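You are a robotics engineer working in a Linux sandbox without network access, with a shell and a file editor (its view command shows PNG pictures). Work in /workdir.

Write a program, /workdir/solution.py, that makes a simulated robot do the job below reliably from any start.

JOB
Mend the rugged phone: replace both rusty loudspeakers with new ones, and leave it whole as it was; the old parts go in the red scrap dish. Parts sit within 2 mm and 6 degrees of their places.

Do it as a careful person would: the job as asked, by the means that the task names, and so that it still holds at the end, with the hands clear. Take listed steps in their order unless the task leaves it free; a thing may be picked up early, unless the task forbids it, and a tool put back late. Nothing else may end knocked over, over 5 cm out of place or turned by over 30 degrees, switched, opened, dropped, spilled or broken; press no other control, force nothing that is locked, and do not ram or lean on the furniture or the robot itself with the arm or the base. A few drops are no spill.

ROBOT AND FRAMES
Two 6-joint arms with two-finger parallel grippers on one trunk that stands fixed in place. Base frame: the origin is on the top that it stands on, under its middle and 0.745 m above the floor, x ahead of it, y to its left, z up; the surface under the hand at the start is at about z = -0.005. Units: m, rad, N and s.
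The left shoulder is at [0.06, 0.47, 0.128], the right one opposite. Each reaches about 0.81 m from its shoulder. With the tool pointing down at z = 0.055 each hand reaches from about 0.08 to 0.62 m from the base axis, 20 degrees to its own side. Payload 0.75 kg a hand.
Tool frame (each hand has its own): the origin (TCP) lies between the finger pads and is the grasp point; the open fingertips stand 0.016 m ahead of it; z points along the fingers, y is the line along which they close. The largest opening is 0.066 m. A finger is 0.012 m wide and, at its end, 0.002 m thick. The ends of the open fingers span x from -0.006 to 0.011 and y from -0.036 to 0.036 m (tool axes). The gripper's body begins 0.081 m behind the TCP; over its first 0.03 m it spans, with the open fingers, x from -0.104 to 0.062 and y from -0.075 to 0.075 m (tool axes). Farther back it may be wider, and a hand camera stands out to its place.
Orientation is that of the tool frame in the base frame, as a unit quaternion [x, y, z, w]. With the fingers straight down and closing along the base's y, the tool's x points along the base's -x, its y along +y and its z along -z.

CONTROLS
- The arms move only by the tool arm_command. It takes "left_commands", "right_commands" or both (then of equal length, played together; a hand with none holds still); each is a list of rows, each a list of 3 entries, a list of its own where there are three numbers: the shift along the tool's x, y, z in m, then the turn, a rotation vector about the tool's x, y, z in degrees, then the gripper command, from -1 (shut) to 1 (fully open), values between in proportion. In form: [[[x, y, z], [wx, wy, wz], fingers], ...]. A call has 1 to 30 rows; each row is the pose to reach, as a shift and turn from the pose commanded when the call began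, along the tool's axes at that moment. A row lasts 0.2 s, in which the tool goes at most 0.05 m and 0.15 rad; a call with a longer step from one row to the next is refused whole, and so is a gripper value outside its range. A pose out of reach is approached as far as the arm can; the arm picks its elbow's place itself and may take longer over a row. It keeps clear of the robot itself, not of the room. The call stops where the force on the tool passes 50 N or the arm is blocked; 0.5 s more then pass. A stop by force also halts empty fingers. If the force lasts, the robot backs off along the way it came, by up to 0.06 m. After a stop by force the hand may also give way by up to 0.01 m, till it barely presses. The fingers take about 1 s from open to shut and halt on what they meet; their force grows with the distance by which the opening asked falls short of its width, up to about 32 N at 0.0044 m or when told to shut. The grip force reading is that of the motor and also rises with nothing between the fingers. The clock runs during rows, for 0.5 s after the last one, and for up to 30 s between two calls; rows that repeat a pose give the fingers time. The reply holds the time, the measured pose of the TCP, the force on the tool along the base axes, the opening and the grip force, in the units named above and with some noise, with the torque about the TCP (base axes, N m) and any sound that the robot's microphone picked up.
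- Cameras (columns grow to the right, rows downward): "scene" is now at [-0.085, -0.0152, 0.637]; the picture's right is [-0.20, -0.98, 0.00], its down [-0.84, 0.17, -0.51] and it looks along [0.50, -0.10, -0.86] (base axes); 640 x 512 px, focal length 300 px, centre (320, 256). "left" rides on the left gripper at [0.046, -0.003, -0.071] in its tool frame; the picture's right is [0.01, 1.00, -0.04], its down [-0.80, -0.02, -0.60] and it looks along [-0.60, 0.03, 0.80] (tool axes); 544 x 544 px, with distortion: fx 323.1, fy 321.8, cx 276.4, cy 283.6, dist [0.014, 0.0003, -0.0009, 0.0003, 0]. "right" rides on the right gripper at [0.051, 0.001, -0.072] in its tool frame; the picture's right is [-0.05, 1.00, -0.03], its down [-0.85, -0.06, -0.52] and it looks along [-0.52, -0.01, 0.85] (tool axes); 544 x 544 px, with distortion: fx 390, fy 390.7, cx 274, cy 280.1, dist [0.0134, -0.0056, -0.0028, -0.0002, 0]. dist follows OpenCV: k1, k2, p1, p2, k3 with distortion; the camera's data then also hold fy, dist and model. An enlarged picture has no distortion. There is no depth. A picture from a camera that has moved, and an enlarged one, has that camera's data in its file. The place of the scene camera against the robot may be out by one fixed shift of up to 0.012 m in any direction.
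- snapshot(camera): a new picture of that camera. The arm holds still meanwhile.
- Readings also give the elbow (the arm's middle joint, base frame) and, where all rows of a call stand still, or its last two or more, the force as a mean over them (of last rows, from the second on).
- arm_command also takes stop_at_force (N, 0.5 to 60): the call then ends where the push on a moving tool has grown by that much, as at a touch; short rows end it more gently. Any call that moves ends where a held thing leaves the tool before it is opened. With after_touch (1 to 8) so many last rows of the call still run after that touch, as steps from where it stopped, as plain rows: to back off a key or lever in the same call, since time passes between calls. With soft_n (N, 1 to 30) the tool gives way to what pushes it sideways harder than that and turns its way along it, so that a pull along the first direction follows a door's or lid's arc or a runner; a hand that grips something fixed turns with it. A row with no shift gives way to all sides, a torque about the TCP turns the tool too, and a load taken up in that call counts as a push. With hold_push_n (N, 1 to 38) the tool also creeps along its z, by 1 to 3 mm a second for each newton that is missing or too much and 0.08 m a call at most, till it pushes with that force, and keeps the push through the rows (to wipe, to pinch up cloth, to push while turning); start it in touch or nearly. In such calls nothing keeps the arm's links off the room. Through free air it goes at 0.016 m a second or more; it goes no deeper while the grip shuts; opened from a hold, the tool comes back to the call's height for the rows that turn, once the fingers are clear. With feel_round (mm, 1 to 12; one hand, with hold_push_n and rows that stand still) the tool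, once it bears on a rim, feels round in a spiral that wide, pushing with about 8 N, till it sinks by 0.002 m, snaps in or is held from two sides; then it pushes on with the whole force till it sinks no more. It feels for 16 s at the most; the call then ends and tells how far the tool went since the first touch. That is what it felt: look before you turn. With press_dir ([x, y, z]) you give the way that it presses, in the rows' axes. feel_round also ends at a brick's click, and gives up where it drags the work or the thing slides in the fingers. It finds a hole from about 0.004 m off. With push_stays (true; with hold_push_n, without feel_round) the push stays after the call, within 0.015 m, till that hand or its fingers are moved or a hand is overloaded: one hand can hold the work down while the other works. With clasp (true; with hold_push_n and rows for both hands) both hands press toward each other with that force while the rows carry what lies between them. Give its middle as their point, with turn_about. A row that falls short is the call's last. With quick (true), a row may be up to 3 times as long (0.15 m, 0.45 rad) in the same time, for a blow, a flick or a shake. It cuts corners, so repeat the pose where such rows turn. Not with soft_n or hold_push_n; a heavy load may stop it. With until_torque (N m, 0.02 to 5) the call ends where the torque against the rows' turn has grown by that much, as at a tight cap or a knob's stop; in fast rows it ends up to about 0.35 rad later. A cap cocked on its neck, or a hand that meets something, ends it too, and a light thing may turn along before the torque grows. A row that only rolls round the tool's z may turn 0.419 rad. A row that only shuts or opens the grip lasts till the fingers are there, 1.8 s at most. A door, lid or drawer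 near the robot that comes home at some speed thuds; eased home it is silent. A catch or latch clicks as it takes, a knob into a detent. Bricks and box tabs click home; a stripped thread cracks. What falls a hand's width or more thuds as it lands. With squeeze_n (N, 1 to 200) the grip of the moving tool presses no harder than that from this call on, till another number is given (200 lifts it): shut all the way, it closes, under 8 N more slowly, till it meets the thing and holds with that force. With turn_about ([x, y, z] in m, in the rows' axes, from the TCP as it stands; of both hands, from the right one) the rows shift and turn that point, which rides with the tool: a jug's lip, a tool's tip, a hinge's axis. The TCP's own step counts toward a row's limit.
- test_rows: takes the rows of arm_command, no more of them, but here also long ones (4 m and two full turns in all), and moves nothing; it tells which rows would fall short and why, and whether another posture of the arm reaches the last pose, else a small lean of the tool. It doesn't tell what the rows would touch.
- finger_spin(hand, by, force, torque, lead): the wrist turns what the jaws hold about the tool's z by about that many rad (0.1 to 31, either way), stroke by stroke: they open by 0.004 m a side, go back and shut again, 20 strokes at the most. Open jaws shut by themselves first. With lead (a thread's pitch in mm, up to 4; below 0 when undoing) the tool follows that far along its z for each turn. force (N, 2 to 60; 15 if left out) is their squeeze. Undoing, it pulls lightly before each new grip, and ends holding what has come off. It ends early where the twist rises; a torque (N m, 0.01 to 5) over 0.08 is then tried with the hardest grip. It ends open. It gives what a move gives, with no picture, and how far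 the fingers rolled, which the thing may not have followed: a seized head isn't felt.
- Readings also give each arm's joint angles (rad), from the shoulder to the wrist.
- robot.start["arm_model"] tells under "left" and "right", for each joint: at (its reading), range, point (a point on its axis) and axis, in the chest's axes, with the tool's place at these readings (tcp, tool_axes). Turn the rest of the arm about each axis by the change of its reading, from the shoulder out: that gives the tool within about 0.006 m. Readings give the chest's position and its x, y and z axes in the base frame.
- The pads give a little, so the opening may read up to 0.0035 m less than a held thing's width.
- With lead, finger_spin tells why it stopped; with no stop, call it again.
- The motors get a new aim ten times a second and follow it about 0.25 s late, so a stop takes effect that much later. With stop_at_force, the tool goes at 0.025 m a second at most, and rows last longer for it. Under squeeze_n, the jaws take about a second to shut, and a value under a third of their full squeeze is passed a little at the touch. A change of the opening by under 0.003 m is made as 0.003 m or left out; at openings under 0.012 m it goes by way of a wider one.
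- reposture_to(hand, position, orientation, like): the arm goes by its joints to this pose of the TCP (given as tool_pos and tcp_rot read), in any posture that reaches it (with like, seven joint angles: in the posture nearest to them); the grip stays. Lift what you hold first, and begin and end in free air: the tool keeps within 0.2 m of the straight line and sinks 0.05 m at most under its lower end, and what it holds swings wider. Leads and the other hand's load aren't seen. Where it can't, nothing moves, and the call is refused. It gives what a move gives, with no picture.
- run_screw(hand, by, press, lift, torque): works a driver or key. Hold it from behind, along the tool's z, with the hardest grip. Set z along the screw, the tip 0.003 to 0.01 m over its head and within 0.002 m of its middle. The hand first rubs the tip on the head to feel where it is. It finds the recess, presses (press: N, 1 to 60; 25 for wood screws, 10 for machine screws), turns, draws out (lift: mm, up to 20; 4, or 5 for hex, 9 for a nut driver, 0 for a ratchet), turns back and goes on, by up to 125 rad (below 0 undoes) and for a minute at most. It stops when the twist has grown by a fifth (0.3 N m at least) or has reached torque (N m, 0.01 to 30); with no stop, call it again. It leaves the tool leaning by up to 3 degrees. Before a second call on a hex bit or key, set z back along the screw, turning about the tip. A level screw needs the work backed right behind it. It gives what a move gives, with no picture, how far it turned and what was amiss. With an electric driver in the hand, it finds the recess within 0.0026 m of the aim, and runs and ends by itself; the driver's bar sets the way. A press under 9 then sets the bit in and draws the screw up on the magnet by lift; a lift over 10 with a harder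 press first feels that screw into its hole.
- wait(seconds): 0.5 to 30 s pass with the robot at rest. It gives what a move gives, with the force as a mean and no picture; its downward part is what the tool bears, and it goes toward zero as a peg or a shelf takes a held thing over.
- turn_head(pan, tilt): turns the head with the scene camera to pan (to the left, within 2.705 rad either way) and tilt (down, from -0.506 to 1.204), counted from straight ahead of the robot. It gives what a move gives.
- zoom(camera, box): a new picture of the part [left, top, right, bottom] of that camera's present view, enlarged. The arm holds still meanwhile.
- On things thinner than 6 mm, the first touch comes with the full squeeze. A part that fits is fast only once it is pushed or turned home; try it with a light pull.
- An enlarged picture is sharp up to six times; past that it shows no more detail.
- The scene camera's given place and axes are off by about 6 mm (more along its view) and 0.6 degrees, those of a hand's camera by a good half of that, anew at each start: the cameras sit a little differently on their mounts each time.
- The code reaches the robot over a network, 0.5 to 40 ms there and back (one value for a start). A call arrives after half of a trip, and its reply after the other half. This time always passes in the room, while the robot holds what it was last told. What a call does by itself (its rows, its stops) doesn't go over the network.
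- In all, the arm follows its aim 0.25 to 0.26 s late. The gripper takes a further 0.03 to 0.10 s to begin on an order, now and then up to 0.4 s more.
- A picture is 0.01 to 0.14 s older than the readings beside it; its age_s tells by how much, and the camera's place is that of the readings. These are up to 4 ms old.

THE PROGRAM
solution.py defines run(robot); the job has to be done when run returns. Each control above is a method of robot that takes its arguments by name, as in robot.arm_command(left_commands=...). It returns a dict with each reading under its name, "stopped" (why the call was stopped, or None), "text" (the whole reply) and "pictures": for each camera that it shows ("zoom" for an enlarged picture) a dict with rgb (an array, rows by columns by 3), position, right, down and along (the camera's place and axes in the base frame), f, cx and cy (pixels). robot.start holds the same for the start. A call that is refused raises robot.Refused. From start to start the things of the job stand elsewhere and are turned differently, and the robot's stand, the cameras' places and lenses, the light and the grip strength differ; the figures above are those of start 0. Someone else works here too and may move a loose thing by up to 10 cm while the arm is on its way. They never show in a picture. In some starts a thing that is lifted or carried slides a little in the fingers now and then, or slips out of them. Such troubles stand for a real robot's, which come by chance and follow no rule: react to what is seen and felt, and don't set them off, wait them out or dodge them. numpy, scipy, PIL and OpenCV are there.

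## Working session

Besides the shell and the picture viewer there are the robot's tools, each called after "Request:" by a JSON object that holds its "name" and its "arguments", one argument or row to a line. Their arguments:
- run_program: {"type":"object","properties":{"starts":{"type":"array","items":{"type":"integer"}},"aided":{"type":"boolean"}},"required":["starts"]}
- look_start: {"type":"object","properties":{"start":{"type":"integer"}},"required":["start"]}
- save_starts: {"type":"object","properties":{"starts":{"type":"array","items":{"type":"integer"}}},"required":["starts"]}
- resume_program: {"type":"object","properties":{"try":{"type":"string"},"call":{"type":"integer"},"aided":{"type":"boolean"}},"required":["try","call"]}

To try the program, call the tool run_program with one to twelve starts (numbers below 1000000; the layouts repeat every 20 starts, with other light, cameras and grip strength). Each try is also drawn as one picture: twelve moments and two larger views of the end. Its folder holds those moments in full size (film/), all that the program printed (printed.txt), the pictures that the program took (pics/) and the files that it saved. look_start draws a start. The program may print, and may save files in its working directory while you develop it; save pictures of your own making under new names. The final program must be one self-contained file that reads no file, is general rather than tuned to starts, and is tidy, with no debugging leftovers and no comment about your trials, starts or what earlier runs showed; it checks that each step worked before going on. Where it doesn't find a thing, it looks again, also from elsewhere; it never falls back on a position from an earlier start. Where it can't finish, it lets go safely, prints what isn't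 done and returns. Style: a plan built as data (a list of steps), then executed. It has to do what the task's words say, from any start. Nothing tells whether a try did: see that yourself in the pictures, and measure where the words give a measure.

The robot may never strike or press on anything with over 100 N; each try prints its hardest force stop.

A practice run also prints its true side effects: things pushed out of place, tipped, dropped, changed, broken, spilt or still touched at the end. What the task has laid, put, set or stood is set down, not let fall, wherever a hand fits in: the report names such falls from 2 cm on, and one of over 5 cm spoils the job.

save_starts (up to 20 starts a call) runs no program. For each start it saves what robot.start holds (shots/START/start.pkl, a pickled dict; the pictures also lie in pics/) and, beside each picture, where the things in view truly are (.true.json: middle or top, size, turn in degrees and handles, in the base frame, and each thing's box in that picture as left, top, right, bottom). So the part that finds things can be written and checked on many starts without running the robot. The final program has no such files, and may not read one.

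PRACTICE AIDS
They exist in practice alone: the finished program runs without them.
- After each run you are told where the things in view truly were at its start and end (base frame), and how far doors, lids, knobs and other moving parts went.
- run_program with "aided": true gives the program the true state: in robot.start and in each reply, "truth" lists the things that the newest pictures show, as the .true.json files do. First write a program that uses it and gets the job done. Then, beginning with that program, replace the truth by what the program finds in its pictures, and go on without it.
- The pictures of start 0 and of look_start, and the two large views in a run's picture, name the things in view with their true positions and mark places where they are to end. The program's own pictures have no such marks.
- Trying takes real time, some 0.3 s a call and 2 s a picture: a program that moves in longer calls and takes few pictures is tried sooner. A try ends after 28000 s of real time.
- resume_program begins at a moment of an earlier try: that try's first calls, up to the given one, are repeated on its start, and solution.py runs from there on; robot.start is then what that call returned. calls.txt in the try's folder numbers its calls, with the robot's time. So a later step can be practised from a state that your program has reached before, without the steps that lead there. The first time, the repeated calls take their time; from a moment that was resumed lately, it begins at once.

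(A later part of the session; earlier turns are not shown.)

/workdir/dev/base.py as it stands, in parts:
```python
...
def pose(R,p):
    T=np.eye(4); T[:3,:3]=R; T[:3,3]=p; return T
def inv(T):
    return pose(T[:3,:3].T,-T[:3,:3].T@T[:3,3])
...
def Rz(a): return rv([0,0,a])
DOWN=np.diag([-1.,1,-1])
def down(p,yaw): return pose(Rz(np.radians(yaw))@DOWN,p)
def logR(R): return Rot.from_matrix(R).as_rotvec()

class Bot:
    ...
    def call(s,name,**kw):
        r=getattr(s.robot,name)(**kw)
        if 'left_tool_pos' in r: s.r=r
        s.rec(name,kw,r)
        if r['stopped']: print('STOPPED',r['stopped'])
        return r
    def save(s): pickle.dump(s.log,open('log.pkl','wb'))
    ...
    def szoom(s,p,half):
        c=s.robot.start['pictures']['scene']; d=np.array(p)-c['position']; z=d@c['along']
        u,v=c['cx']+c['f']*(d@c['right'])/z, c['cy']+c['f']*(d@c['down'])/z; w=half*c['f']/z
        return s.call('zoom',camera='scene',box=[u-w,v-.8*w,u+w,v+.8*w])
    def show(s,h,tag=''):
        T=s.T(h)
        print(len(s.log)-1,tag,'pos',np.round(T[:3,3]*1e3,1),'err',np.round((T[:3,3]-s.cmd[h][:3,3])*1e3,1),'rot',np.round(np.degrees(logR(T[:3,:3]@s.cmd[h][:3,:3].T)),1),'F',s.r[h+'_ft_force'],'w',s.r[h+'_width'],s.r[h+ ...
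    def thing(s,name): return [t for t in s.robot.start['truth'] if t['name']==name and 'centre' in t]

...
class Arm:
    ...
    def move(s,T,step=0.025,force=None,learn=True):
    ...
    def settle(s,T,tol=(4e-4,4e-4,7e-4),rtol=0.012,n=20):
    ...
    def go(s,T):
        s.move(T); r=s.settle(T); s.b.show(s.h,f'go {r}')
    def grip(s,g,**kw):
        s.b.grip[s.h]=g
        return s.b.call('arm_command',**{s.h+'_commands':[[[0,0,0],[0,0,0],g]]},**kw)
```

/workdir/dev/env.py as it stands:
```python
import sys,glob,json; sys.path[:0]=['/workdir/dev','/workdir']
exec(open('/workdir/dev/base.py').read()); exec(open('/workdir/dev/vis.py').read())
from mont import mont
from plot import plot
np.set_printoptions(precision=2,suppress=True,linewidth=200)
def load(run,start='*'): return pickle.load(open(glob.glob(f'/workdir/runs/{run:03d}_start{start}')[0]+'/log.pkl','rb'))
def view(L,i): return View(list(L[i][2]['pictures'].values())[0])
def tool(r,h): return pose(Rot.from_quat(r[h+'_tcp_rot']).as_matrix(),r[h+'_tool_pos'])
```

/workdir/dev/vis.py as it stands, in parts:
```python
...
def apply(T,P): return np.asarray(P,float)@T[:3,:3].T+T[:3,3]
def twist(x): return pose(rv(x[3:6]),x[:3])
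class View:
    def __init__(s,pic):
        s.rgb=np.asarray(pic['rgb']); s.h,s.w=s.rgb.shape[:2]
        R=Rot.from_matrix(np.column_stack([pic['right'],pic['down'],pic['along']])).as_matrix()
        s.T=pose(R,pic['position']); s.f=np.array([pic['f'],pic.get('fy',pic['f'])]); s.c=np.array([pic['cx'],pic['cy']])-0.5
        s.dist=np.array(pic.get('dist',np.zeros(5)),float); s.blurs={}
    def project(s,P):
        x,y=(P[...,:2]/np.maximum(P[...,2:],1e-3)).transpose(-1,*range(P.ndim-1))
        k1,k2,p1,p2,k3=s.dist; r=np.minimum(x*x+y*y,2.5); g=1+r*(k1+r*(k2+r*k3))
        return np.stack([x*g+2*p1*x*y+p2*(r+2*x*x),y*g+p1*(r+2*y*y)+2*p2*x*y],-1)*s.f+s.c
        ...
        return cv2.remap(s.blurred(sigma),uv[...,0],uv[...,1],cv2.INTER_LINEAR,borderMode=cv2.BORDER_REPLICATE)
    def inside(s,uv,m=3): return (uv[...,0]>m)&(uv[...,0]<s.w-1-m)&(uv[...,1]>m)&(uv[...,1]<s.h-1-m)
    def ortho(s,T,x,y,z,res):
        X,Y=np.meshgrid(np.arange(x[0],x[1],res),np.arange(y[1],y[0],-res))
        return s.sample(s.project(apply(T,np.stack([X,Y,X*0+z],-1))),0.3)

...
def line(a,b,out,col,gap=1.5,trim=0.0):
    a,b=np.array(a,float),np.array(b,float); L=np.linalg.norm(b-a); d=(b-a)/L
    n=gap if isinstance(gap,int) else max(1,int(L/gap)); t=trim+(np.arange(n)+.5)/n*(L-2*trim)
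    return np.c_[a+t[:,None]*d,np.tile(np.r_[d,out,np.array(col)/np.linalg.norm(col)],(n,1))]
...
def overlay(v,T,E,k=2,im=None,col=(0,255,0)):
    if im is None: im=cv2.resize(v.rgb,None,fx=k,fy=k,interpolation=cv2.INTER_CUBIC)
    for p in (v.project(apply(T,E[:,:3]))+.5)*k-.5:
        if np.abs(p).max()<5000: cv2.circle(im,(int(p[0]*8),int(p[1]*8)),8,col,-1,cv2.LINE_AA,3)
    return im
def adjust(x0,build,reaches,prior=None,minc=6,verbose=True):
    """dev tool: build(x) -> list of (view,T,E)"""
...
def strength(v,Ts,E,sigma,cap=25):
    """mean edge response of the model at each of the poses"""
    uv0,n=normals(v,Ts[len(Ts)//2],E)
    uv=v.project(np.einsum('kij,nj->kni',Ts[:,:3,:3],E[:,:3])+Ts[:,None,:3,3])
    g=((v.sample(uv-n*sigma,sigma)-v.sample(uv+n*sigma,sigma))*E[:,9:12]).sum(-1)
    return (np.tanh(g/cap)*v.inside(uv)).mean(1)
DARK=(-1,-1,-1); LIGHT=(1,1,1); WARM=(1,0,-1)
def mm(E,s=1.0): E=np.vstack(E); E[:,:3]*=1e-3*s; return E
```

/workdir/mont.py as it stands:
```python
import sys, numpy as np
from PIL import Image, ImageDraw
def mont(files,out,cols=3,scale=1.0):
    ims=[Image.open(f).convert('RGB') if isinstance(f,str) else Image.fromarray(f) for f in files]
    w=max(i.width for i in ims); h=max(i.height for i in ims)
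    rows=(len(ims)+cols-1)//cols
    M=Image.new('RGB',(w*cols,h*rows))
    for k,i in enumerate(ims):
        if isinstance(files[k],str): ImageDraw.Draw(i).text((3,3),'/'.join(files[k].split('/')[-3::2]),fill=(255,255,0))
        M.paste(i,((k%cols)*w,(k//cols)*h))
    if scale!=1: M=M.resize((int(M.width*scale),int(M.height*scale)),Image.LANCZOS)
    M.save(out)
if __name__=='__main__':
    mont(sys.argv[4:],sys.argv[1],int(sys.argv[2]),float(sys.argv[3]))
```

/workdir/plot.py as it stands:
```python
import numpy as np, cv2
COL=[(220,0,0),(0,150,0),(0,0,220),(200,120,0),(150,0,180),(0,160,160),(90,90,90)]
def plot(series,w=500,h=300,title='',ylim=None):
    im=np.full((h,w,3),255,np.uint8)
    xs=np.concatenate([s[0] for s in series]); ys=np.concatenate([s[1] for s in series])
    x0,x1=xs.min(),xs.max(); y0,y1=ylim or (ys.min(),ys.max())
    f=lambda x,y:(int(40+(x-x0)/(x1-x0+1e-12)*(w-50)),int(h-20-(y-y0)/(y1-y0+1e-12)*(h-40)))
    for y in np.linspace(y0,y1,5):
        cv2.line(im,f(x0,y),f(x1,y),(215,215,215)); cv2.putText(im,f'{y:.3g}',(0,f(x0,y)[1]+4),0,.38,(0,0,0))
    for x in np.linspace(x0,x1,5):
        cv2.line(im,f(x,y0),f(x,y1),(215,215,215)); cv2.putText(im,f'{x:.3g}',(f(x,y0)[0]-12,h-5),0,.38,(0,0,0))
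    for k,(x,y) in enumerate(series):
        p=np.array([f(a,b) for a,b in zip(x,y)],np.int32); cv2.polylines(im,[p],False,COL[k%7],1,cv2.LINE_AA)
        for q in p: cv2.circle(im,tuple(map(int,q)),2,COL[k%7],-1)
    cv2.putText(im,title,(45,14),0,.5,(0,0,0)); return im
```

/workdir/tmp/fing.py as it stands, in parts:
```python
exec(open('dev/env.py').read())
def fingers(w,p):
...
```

View /workdir/tmp/a.png

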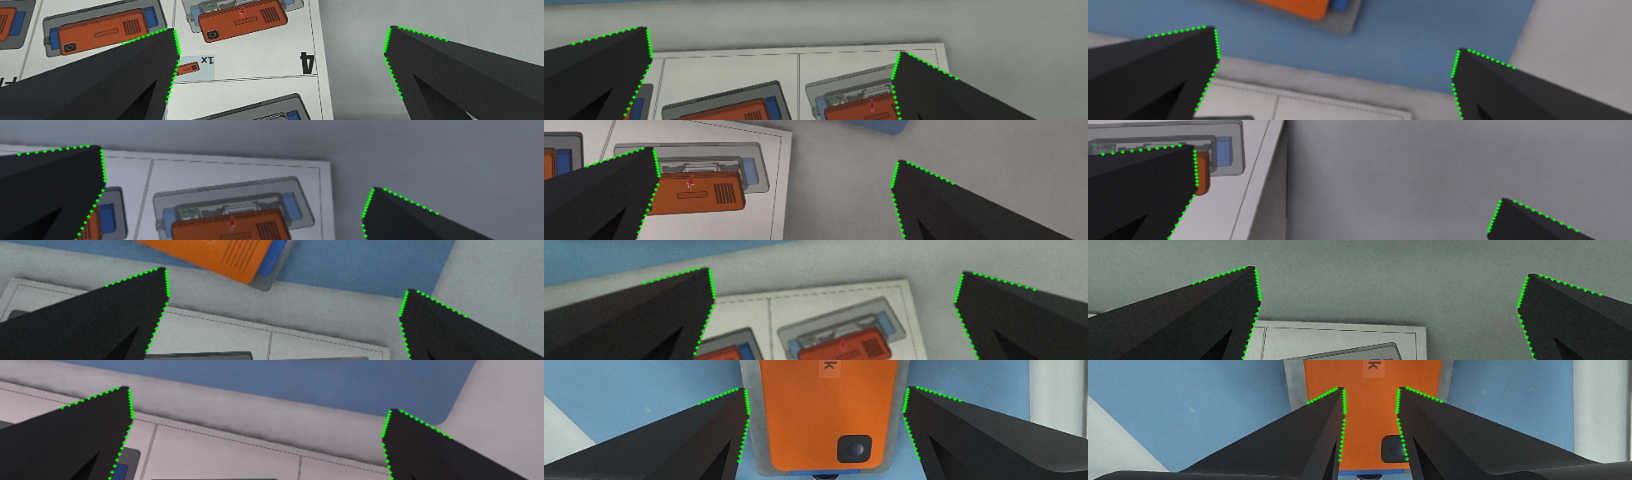

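```bash
cd /workdir
cat >> dev/vis.py <<'EOF'
TIP=pose(np.eye(3),[0.004,0,0.016])
def fingers(w):
    E=[]; y=w*500
    for s in (-1,1):
        E+=[line((5.02,s*y,0),(-5.02,s*y,0),(0,-s,0),DARK,10,.7),
            line((-5.02,s*y,0),(-11.18,s*(y+1.64),-18),(0,-s,0),DARK,10,1),
            line((5.02,s*(y+1.47),0),(8.6,s*(y+9.59),-18),(1,0,0),DARK,10,1)]
    return mm(E)
def calib(r,h):
    v=View(r['pictures'][h]); M=inv(v.T)@tool(r,h)@TIP; E=fingers(.066)
    G=np.stack(np.meshgrid(*[np.arange(-10.5,10.6,1.5)]*3),-1).reshape(-1,3)
    sc=strength(v,np.array([M@pose(np.eye(3),g*1e-3) for g in G]),E,3.)
    x=adjust(G[sc.argmax()],lambda x:[(v,M@pose(np.eye(3),x*1e-3),E)],[8,5,3,2,2],verbose=False)
    return M@pose(np.eye(3),x*1e-3)   # tip -> camera
def ring(c,size,r,col,n=(8,4),nc=2,sides=(0,1,2,3),trim=0.3):
    """rounded rectangle; sides: 0:+x 1:+y 2:-x 3:-y"""
    E=[]; c=np.array(c,float); hf=np.r_[size,0]/2
    for k in sides:
        o=np.round([np.cos(k*np.pi/2),np.sin(k*np.pi/2),0]); t=np.array([-o[1],o[0],0])
        half=t*(hf-r); E.append(line(c+o*hf-half,c+o*hf+half,o,col,n[(k+1)%2],trim))
        if (k+1)%4 in sides:
            for a in (np.arange(nc)+.5)/max(nc,1)*np.pi/2:
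                d=o*np.cos(a)+t*np.sin(a); E.append(np.r_[c+(o+t)*(hf-r)+r*d,-d[1],d[0],0,d,E[0][0,9:]][None])
    return np.vstack(E)
def outline(E,profile,eye):
    """move ring samples to the profile point (inset, z) that forms the silhouette seen from eye (mm)"""
    P=np.stack([np.c_[E[:,:2]-i*E[:,6:8],np.full(len(E),z)] for i,z in profile])
    d=P-eye; k=np.arctan2((d[...,:2]*E[:,6:8]).sum(-1),-d[...,2]).argmax(0)
    return np.c_[P[k,np.arange(len(E))],E[:,3:]]
def coarse(v,T,E,span=12,step=2,yaws=(-4,0,4),zs=(-6,0,6),sigma=3.):
    g=np.arange(-span,span+.1,step)*1e-3
    Ts=np.array([T@pose(Rz(np.radians(a)),[x,y,z*1e-3]) for a in yaws for z in zs for x in g for y in g])
    return Ts[strength(v,Ts,E,sigma).argmax()]
def tw(x): return twist(np.r_[x[:3]*1e-3,np.radians(x[3:6])])
def p6(T): return np.r_[T[:3,3]*1e3,np.degrees(logR(T[:3,:3]))]
EOF
cat > tmp/cov.py <<'EOF'
exec(open('dev/env.py').read())
L6,L7,L13,L14=load(6),load(7),load(13),load(14); C=calib(L6[0][2],'left')
W=pose(Rz(np.radians(-114)),[.229,.09,.001])
def lastr(L,i):
    while 'left_tool_pos' not in L[i][2]: i-=1
    return L[i][2]
def cover(p,T):
    eye=inv(T)[:3,3]*1e3
    return mm([outline(ring((0,0,0),(129,58.4),8,WARM,(24,10),3),[(0,25),(0,35),(2,37)],eye)])
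V=[]
for L,ii in ((L6,(76,78,80,82,84,86,88)),(L14,(3,7)),(L13,(5,7,9))):
    for i in ii: V.append((view(L,i),C@inv(tool(lastr(L,i),'left')@TIP)@W))
V.append((view(L7,1),inv(view(L7,1).T)@W))
out=[];ims=[]
for v,T0 in V:
    T=coarse(v,T0,cover(0,T0))
    x=adjust(np.zeros(6),lambda x:[(v,T@tw(x),cover(0,T))],[12,8,5,3,2],lambda x:x*.05,verbose=False); T=T@tw(x); out.append((v,T,T0))
pickle.dump([(v.__dict__|{'blurs':{}},T,T0) for v,T,T0 in out],open('tmp/cov.pkl','wb'))
def grid(im,x,y,res,step=10):
    im=np.ascontiguousarray(im.astype(np.uint8))
    for a in np.arange(np.ceil(x[0]/step)*step,x[1],step):
        u=int((a-x[0])/res); cv2.putText(im,f'{a:.0f}',(u-8,12),0,.35,(255,255,0))
        for b in np.arange(np.ceil(y[0]/step)*step,y[1],step):
            w=int((y[1]-b)/res); cv2.drawMarker(im,(u,w),(0,255,0),0,4); cv2.putText(im,f'{b:.0f}',(0,w+4),0,.35,(255,255,0))
    return im
mont([grid(out[k][0].ortho(out[k][1],(-.095,.095),(-.05,.05),z,.00025),(-95,95),(-50,50),.25) for k,z in ((2,.037),(5,.037),(2,.012),(5,.022))],'tmp/a.png',2)
EOF
python3 tmp/cov.py
```

```text
Traceback (most recent call last):
  File "/workdir/tmp/cov.py", line 2, in <module>
    L6,L7,L13,L14=load(6),load(7),load(13),load(14); C=calib(L6[0][2],'left')
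                                                       ~~~~~^^^^^^^^^^^^^^^^^
  File "<string>", line 91, in calib
  File "<string>", line 8, in __init__
KeyError: 'rgb'
```

View /workdir/tmp/a.png

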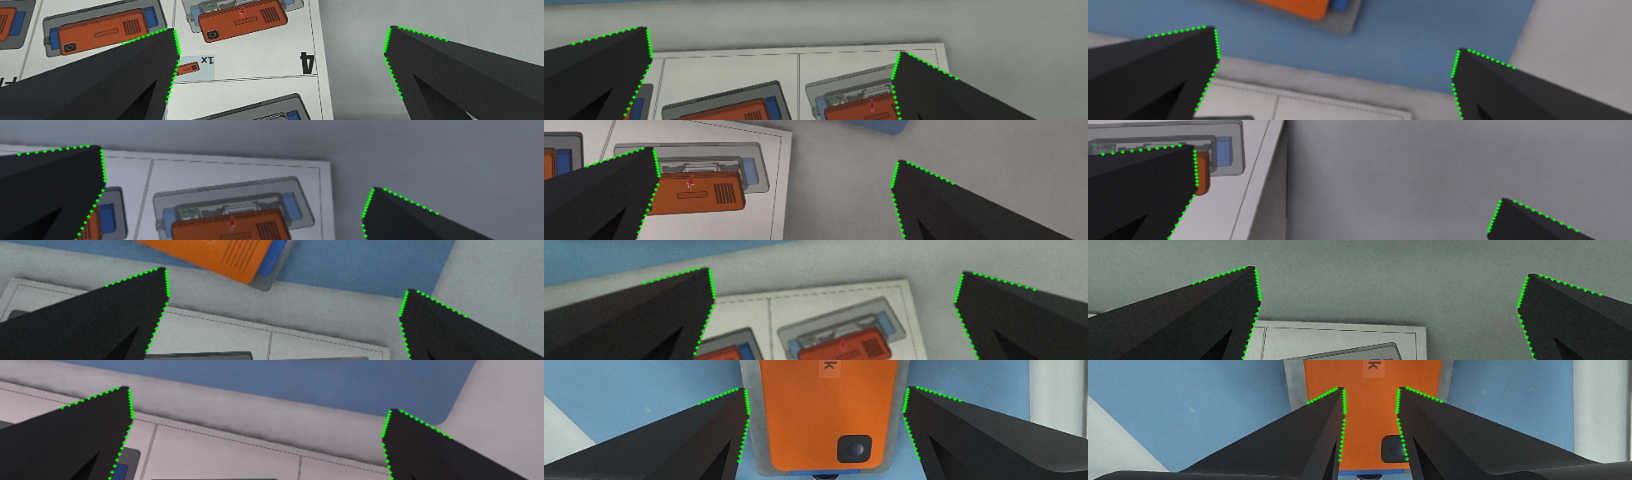

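```bash
cd /workdir; cat >> dev/env.py <<'EOF'
import os
if os.path.exists('/workdir/tmp/a.png'): os.remove('/workdir/tmp/a.png')
def lastr(L,i):
    while 'left_tool_pos' not in L[i][2]: i-=1
    return L[i][2]
def grid(im,x,y,res,step=10):
    im=np.ascontiguousarray(im.astype(np.uint8))
    for a in np.arange(np.ceil(x[0]/step)*step,x[1],step):
        u=int((a-x[0])/res); cv2.putText(im,f'{a:.0f}',(u-8,12),0,.35,(255,255,0))
        for b in np.arange(np.ceil(y[0]/step)*step,y[1],step):
            w=int((y[1]-b)/res); cv2.drawMarker(im,(u,w),(0,255,0),0,4); cv2.putText(im,f'{b:.0f}',(0,w+4),0,.35,(255,255,0))
    return im
EOF
sed -i 's/calib(L6/calib(L7/' tmp/cov.py; python3 tmp/cov.py
```

```text
(no output)
```

View /workdir/tmp/a.png

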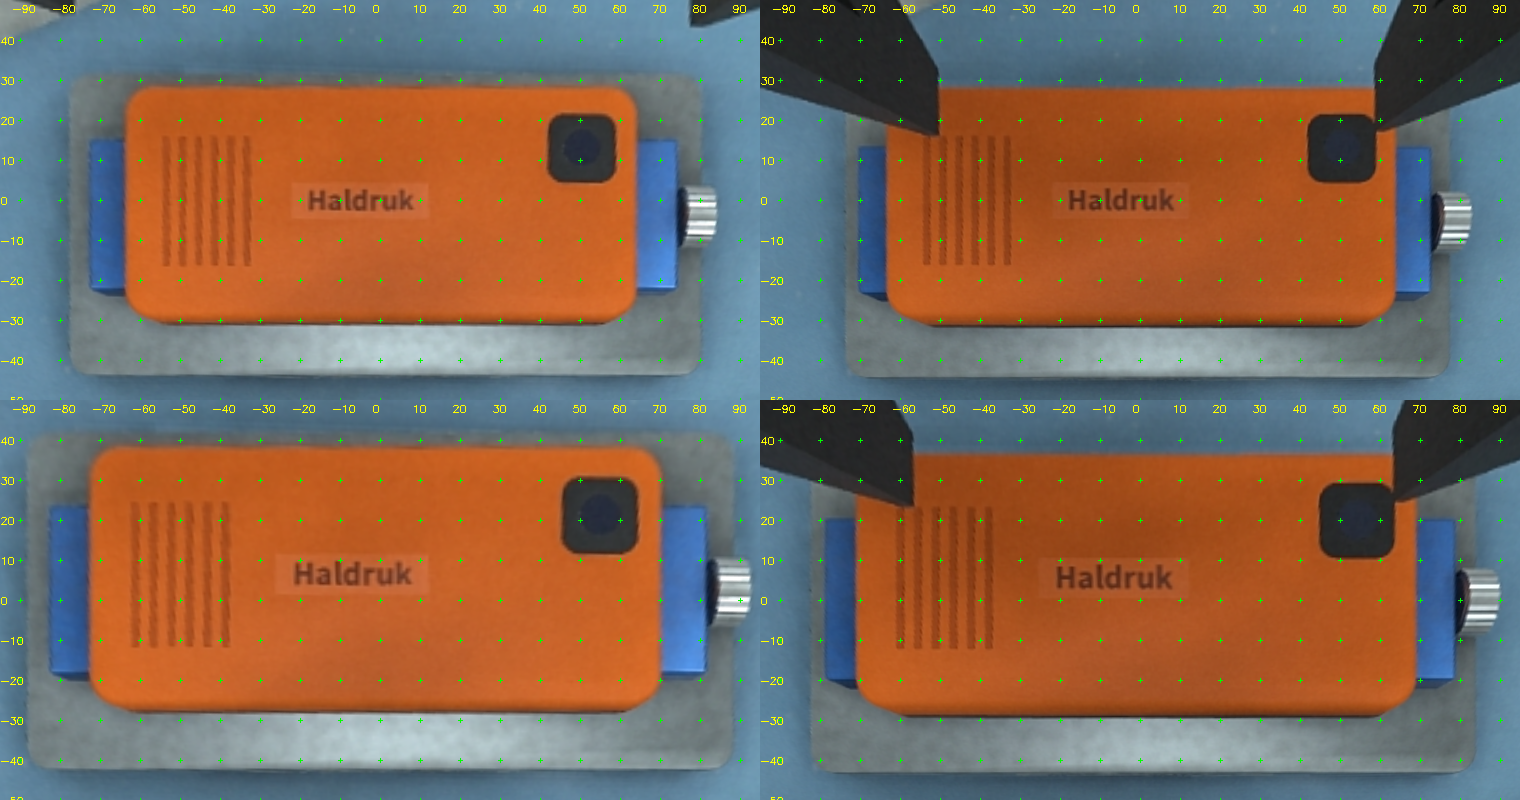

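```bash
cd /workdir; python3 - <<'EOF'
s=open('dev/vis.py').read()
s=s.replace("s.blurs={}","s.blurs={}; s.free=np.ones((s.h,s.w),np.uint8); s.free[:4]=s.free[-4:]=0; s.free[:,:4]=s.free[:,-4:]=0")
s=s.replace("    def inside(s,uv,m=3): return (uv[...,0]>m)&(uv[...,0]<s.w-1-m)&(uv[...,1]>m)&(uv[...,1]<s.h-1-m)",
"""    def inside(s,uv):
        return s.free[np.clip(uv[...,1]+.5,0,s.h-1).astype(int),np.clip(uv[...,0]+.5,0,s.w-1).astype(int)]>0
    def hide(s,P,margin=3):
        hull=cv2.convexHull(np.round(s.project(P)).astype(np.int32)); cv2.fillConvexPoly(s.free,hull,0); cv2.polylines(s.free,[hull],True,0,2*margin+1)
    def hide_fingers(s,C,w):
        for k in (-1,1):
            P=np.array([(5,0,0),(-5,0,0),(5,1.5,0),(17,28.6,-60),(-25.5,5.5,-60),(-25.5,40,-60)])*1e-3+[0,w/2,0]
            s.hide(apply(C,P*[1,k,1]))
        return s""")
s=s.replace("    for p in (v.project(apply(T,E[:,:3]))+.5)*k-.5:","    uv=v.project(apply(T,E[:,:3]))\n    for p in (uv[v.inside(uv)]+.5)*k-.5:")
open('dev/vis.py','w').write(s)
EOF
cat > tmp/cov.py <<'EOF'
exec(open('dev/env.py').read())
L6,L7,L13,L14=load(6),load(7),load(13),load(14); C=calib(L7[0][2],'left')
W=pose(Rz(np.radians(-114)),[.229,.09,.001])
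BLUE=(-1,-.5,1.5); GREY=(1,0,-1)
names='wid r zb zc ins cx cy cs cr cz g0 gp gw gl bx by bz br jx jy jz'.split()
p0=np.array([58.4,8,25,35,2,50.4,13,17,4,37,-53.5,4.02,1.6,32,177,84,12,5,78.5,20,22.])
def cover(p,T,full=True):
    d=dict(zip(names,p)); eye=inv(T)[:3,3]*1e3
    E=[outline(ring((0,0,0),(129,d['wid']),d['r'],WARM,(24,10),3),[(0,d['zb']),(0,d['zc']),(d['ins'],37)],eye)]
    E+=[ring((d['cx'],d['cy'],d['cz']),(d['cs'],)*2,d['cr'],(-1,0,0),(4,4),2)]
    if full:
        for k in range(6): E+=[ring((d['g0']+k*d['gp'],0,37),(d['gw'],d['gl']),0,(-1,0,0),(1,4),0)]
    return mm(E)
V=[]
for L,ii in ((L6,(76,78,80,82,84,86,88,10,16,22,28,34,40,46,52,58,64,70)),(L14,(3,7,8)),(L13,(5,7,9))):
    for i in ii: V.append((view(L,i).hide_fingers(C,lastr(L,i)['left_width']),C@inv(tool(lastr(L,i),'left')@TIP)@W))
V.append((view(L7,1),inv(view(L7,1).T)@W))
out=[];ims=[]
for v,T0 in V:
    T=coarse(v,T0,cover(p0,T0,0))
    x=adjust(np.zeros(6),lambda x:[(v,T@tw(x),cover(p0,T,0))],[12,8,5,3,2],lambda x:x*.05,verbose=False); T=T@tw(x); out.append((v,T,T0))
n=len(p0); cache={}
def build(x):
    key=x[:n].tobytes()
    if key not in cache: cache[key]=[cover(x[:n],T) for v,T,T0 in out]
    return [(v,T@tw(x[n+6*k:n+6*k+6]),cache[key][k]) for k,(v,T,T0) in enumerate(out)]
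x=adjust(np.r_[p0,np.zeros(6*len(out))],build,[4,3,2,2],lambda x:(x[:n]-p0)*.3)
print({k:round(float(a),2) for k,a in zip(names[:14],x)})
for (v,T,E),(_,_,T0) in zip(build(x),out):
    true=W@inv(T)@C; read=W@inv(T0)@C
    print('tip in phone',(inv(T)@C)[:3,3]*1e3,'true-read',(true[:3,3]-read[:3,3])*1e3,np.degrees(logR(true[:3,:3]@read[:3,:3].T)))
print(p6(inv(T0)@T))
B=build(x); mont([overlay(*B[k],1) for k in (4,20,23)],'tmp/a.png',3)
EOF
time python3 tmp/cov.py
```

```text
n 3616 median 0.082 in1 1.0
{'wid': 58.32, 'r': 7.35, 'zb': 24.95, 'zc': 35.38, 'ins': 1.61, 'cx': 50.34, 'cy': 13.11, 'cs': 17.23, 'cr': 4.37, 'cz': 37.2, 'g0': -53.6, 'gp': 4.03, 'gw': 1.82, 'gl': 32.43}
tip in phone [ 3.66 -2.86 90.39] true-read [-5.99 -6.38  0.45] [-1.69 -0.86 -0.32]
tip in phone [  2.97  -3.51 153.53] true-read [-5.91 -6.19 -0.35] [-1.77 -0.94 -0.27]
tip in phone [  7.03  -6.85 158.32] true-read [-5.02 -6.02  0.78] [-1.15 -0.5  -0.58]
tip in phone [ 10.97  -2.48 161.04] true-read [-5.41 -4.3   0.97] [-1.72 -0.21 -0.43]
tip in phone [ 12.41  -1.36 101.7 ] true-read [-5.72 -5.29  1.68] [-1.57 -0.17 -0.33]
tip in phone [ 7.03 -7.   96.32] true-read [-5.14 -6.34  0.62] [-1.16 -0.63 -0.12]
tip in phone [ 5.84 -1.01 60.32] true-read [-5.73 -7.01  1.02] [-1.7  -0.93  0.03]
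tip in phone [ 3.48  3.2  98.2 ] true-read [-5.76 -6.7   0.32] [-1.61 -0.84 -0.31]
tip in phone [ 3.49  1.49 97.16] true-read [-5.92 -6.7   0.56] [-1.83 -1.06 -0.29]
tip in phone [ 5.63 -3.46 94.81] true-read [-6.17 -6.71  0.49] [-1.73 -1.06 -0.32]
tip in phone [ 5.63 -3.44 94.82] true-read [-6.06 -6.73  0.3 ] [-1.74 -1.01 -0.32]
tip in phone [ 2.13 -4.45 91.65] true-read [-5.8  -6.46  0.41] [-1.81 -0.89 -0.33]
tip in phone [ 2.41 -4.17 92.86] true-read [-6.06 -6.64  0.31] [-1.74 -0.88 -0.31]
tip in phone [ 6.14 -0.3  95.51] true-read [-6.09 -6.59  0.29] [-1.71 -0.99 -0.31]
tip in phone [ 6.54  0.18 95.39] true-read [-6.13 -6.62  0.28] [-1.74 -0.94 -0.3 ]
tip in phone [ 3.99 -2.53 94.36] true-read [-6.07 -6.49  0.31] [-1.77 -0.97 -0.32]
tip in phone [ 5.26 -1.15 93.31] true-read [-5.98 -6.67  0.39] [-1.68 -0.94 -0.31]
tip in phone [ 5.15 -1.52 90.41] true-read [-6.11 -6.56  0.59] [-1.74 -1.07 -0.31]
tip in phone [  8.01 -95.74  58.97] true-read [-6.82 -7.49  1.21] [-1.2 -0.1 -0.3]
tip in phone [   8.82 -100.18   19.41] true-read [-11.95  -7.62   0.83] [-0.92  0.89 -0.55]
tip in phone [  8.8  -99.97  19.32] true-read [-11.75  -7.69   0.74] [-0.96  0.86 -0.54]
tip in phone [ 4.75 -2.46 46.44] true-read [-5.84 -6.65  0.03] [-1.75 -0.93 -0.28]
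tip in phone [ 5.3  -2.89 29.59] true-read [-6.1  -6.85 -0.22] [-1.72 -0.93 -0.32]
tip in phone [ 5.24  0.04 29.46] true-read [-6.13 -6.84 -0.03] [-1.7  -0.9  -0.34]
tip in phone [ 222.68 -181.36  562.68] true-read [-6.72 -9.12  5.6 ] [-0.14  0.54  0.16]
[-13.97   7.31  -2.85   0.44   0.35  -0.16]
real	0m7.912s
user	0m8.275s
sys	0m0.341s
```

View /workdir/tmp/a.png

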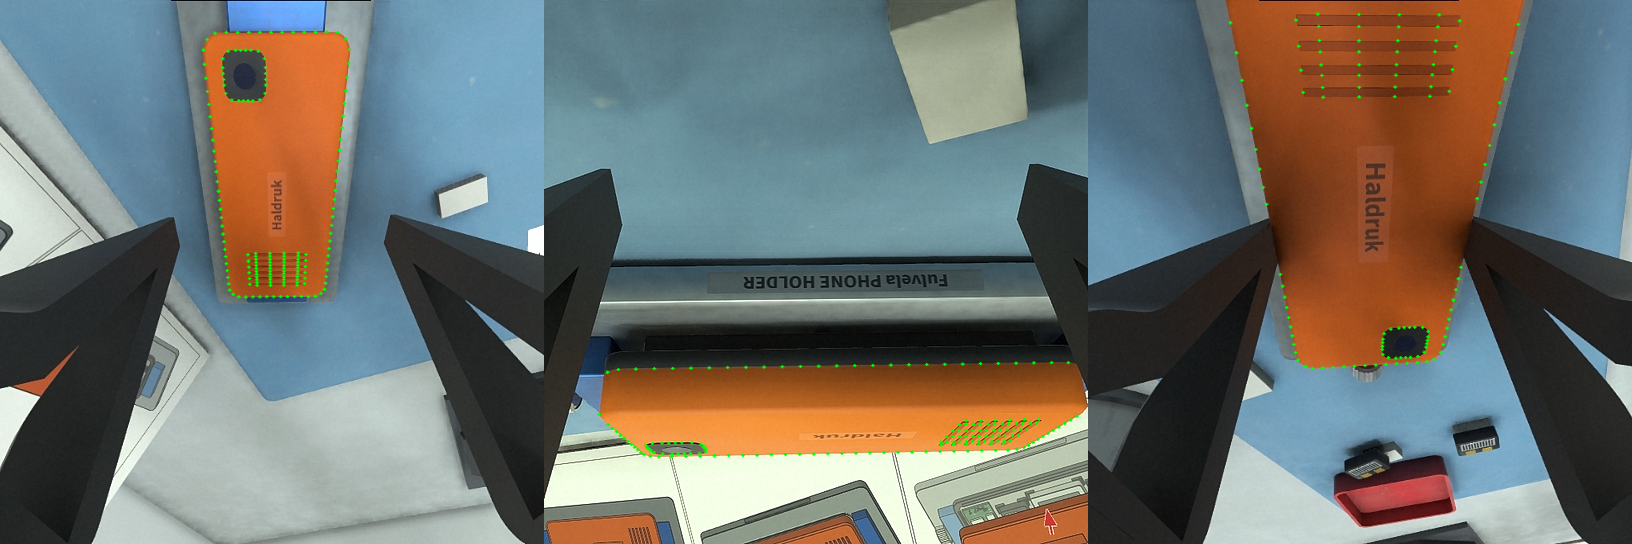

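```bash
cd /workdir
cat >> dev/vis.py <<'EOF'
def cover(T,s,full=True):
    eye=inv(T)[:3,3]*1e3/s
    E=[outline(ring((0,0,0),(128,57.9),7.3,WARM,(24,10),3),[(0,24.8),(0,35.1),(1.6,36.7)],eye)]
    E+=[ring((49.95,13,36.9),(17.1,17.1),4.3,(-1,0,0),(4,4),2)]
    if full:
        for k in range(6): E+=[ring((-53.2+k*4,0,36.7),(1.8,32.2),0,(-1,0,0),(1,4),0)]
    return mm(E,s)
def fit(v,T,model,reaches=(12,8,5,3,2)):
    for r in reaches:
        E=model(T,r<4); T=T@tw(adjust(np.zeros(6),lambda x:[(v,T@tw(x),E)],[r],lambda x:x*.05,verbose=False))
    return T
EOF
cat > dev/e6.py <<'EOF'
def run(robot):
    np.set_printoptions(precision=1,suppress=True,linewidth=250)
    b=Bot(robot); h='left'; a=Arm(b,h); ar=Arm(b,'right'); C=calib(robot.start,h)
    try:
        c=b.thing('clamped rugged phone')[0]; s=c['size'][0]/.176
        W=pose(Rz(np.radians(c['yaw'])),c['centre'][:2]+c['foot_top_z'][:1]); p=apply(W,[0,0,.03])
        ar.move(down([0.25,-0.3,0.2],0))
        at=lambda x,y,z:W@down(np.array([x,y,z])*1e-3*s,0)@inv(TIP)
        def look():
            v=View(b.call('snapshot',camera=h)['pictures'][h]).hide_fingers(C,b.r[h+'_width']); H=a.T()@TIP@inv(C)
            T=inv(H)@W; T=fit(v,coarse(v,T,cover(T,s,0),span=16),lambda T,f:cover(T,s,f)); print('tip',p6(inv(T)@C@pose(DOWN,[0,0,0])))
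            return H@T
        a.move(at(0,0,70)); W=look(); a.go(at(0,0,42)); W=look(); a.move(at(0,0,31),step=.004); a.settle(at(0,0,31)); W=look()
        a.grip(-1,squeeze_n=20); b.show(h); T=a.T()
        for f in range(2,24,2):
            a.move(pose(T[:3,:3],T[:3,3]+[0,0,.002]),force=np.array([0,0,f])); b.show(h,f)
            if a.T()[2,3]>T[2,3]+.005: break
        r=b.szoom(p,0.12); print([(t['name'],t['centre'],t['tilt']) for t in r['truth'] if 'phone' in t['name']])
    finally: b.save()
EOF
cat dev/base.py dev/vis.py dev/e6.py > solution.py
```

```text
(no output)
```

Request:
{"name": "run_program", "arguments": {
  "starts": [0,2,3],
  "aided": true
}}

```text
start 0: the program crashed; ended at 0 s after 0 calls; force stops 0; side effects: none; picture: runs/015_start0/film.png
truly, at the start (base frame, m): clamped rugged phone middle [0.229, 0.09, 0.017], turned -114.0 degrees; new loudspeaker middle [0.225, -0.119, 0.011], turned -96.0 degrees; new loudspeaker middle [0.142, -0.109, 0.011], turned -79.0 degrees; phone back cover middle [0.229, 0.09, 0.032], turned -114.0 degrees; red scrap dish top [0.138, -0.189, 0.004], turned -99.0 degrees; rugged phone leaflet middle [0.449, 0.006, 0.125], turned -88.0 degrees; phone job board middle [0.198, 0.017, 0.001], turned -91.0 degrees; red scrap dish middle [0.138, -0.189, 0.008], turned -99.0 degrees
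truly, at the end (base frame, m): clamped rugged phone middle [0.229, 0.09, 0.017], turned -114.0 degrees; new loudspeaker middle [0.225, -0.119, 0.011], turned -96.0 degrees; new loudspeaker middle [0.142, -0.109, 0.011], turned -79.0 degrees; phone back cover middle [0.229, 0.09, 0.032], turned -114.0 degrees; red scrap dish top [0.138, -0.189, 0.004], turned -99.0 degrees; rugged phone leaflet middle [0.449, 0.006, 0.125], turned -88.0 degrees; phone job board middle [0.198, 0.017, 0.001], turned -91.0 degrees; red scrap dish middle [0.138, -0.189, 0.008], turned -99.0 degrees
Traceback (most recent call last):
  File "solution.py", line 274, in run
    b=Bot(robot); h='left'; a=Arm(b,h); ar=Arm(b,'right'); C=calib(robot.start,h)
                                                             ~~~~~^^^^^^^^^^^^^^^
  File "solution.py", line 235, in calib
    v=View(r['pictures'][h]); M=inv(v.T)@tool(r,h)@TIP; E=fingers(.066)
                                         ^^^^
NameError: name 'tool' is not defined. Did you mean: 'bool'?

start 2: the program crashed; ended at 0 s after 0 calls; force stops 0; side effects: none; picture: runs/015_start2/film.png
truly, at the start (base frame, m): clamped rugged phone middle [0.25, 0.103, 0.022], turned -88.0 degrees; new loudspeaker middle [0.319, -0.108, 0.017], turned -86.0 degrees; new loudspeaker middle [0.25, -0.119, 0.017], turned -77.0 degrees; phone back cover middle [0.25, 0.103, 0.038], turned -88.0 degrees; red scrap dish top [0.303, -0.205, 0.009], turned 104.0 degrees; phone job board middle [0.269, 0.018, 0.006], turned -81.0 degrees; red scrap dish middle [0.303, -0.205, 0.013], turned 104.0 degrees; rugged phone leaflet middle [0.521, 0.105, 0.122], turned -81.0 degrees
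truly, at the end (base frame, m): clamped rugged phone middle [0.25, 0.103, 0.022], turned -88.0 degrees; new loudspeaker middle [0.319, -0.108, 0.017], turned -86.0 degrees; new loudspeaker middle [0.25, -0.119, 0.017], turned -77.0 degrees; phone back cover middle [0.25, 0.103, 0.038], turned -88.0 degrees; red scrap dish top [0.303, -0.205, 0.009], turned 104.0 degrees; phone job board middle [0.269, 0.018, 0.006], turned -81.0 degrees; red scrap dish middle [0.303, -0.205, 0.013], turned 104.0 degrees; rugged phone leaflet middle [0.521, 0.105, 0.122], turned -81.0 degrees
Traceback (most recent call last):
  File "solution.py", line 274, in run
    b=Bot(robot); h='left'; a=Arm(b,h); ar=Arm(b,'right'); C=calib(robot.start,h)
                                                             ~~~~~^^^^^^^^^^^^^^^
  File "solution.py", line 235, in calib
    v=View(r['pictures'][h]); M=inv(v.T)@tool(r,h)@TIP; E=fingers(.066)
                                         ^^^^
NameError: name 'tool' is not defined. Did you mean: 'bool'?

start 3: the program crashed; ended at 0 s after 0 calls; force stops 0; side effects: none; picture: runs/015_start3/film.png
truly, at the start (base frame, m): clamped rugged phone middle [0.259, 0.112, 0.018], turned -71.0 degrees; new loudspeaker middle [0.288, -0.026, 0.013], turned -81.0 degrees; new loudspeaker middle [0.221, -0.043, 0.013], turned -72.0 degrees; phone back cover middle [0.259, 0.112, 0.032], turned -71.0 degrees; red scrap dish top [0.269, -0.135, 0.007], turned -124.0 degrees; red scrap dish middle [0.269, -0.135, 0.011], turned -124.0 degrees; phone job board middle [0.228, 0.093, 0.003], turned -76.0 degrees; rugged phone leaflet middle [0.492, 0.094, 0.121], turned -82.0 degrees
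truly, at the end (base frame, m): clamped rugged phone middle [0.259, 0.112, 0.018], turned -71.0 degrees; new loudspeaker middle [0.288, -0.026, 0.013], turned -81.0 degrees; new loudspeaker middle [0.221, -0.043, 0.013], turned -72.0 degrees; phone back cover middle [0.259, 0.112, 0.032], turned -71.0 degrees; red scrap dish top [0.269, -0.135, 0.007], turned -124.0 degrees; red scrap dish middle [0.269, -0.135, 0.011], turned -124.0 degrees; phone job board middle [0.228, 0.093, 0.003], turned -76.0 degrees; rugged phone leaflet middle [0.492, 0.094, 0.121], turned -82.0 degrees
Traceback (most recent call last):
  File "solution.py", line 274, in run
    b=Bot(robot); h='left'; a=Arm(b,h); ar=Arm(b,'right'); C=calib(robot.start,h)
                                                             ~~~~~^^^^^^^^^^^^^^^
  File "solution.py", line 235, in calib
    v=View(r['pictures'][h]); M=inv(v.T)@tool(r,h)@TIP; E=fingers(.066)
                                         ^^^^
NameError: name 'tool' is not defined. Did you mean: 'bool'?
```

```bash
cd /workdir; grep -q "^def tool" dev/vis.py || cat >> dev/vis.py <<'EOF'
def tool(r,h): return pose(Rot.from_quat(r[h+'_tcp_rot']).as_matrix(),r[h+'_tool_pos'])
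EOF
cat > lint.py <<'EOF'
# reports global names that are used but never defined, and definitions never used
import sys,ast,builtins,symtable,re
src=open(sys.argv[1]).read(); top=symtable.symtable(src,'x','exec')
have={s.get_name() for s in top.get_symbols() if s.is_assigned() or s.is_imported() or s.is_namespace()}|set(dir(builtins))
def walk(t):
    for s in t.get_symbols():
        if s.is_global() and s.is_referenced() and s.get_name() not in have: print('UNDEFINED',s.get_name(),'in',t.get_name())
    for c in t.get_children(): walk(c)
walk(top)
for n in ast.walk(ast.parse(src)):
    if isinstance(n,ast.ClassDef):
        mine={f.name for f in n.body if isinstance(f,ast.FunctionDef)}|{a.attr for a in ast.walk(n) if isinstance(a,ast.Attribute) and isinstance(a.ctx,ast.Store)}|{a.id for b in n.body if isinstance(b,(ast.Assign,ast.AnnAssign)) for a in ast.walk(b) if isinstance(a,ast.Name)}
        for a in ast.walk(n):
            if isinstance(a,ast.Attribute) and isinstance(a.value,ast.Name) and a.value.id=='self' and a.attr not in mine and not n.bases: print('NO ATTR',n.name,a.attr,a.lineno)
if len(sys.argv)>2:
    for name in set(re.findall(r'def (\w+)',src))|set(re.findall(r'^([A-Z_]+) =',src,re.M)):
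        if len(re.findall(r'\b'+name+r'\b',src))<2 and name not in('run','__init__'): print('UNUSED',name)
EOF
cat dev/base.py dev/vis.py dev/e6.py > solution.py; python3 lint.py solution.py
```

```text
(no output)
```

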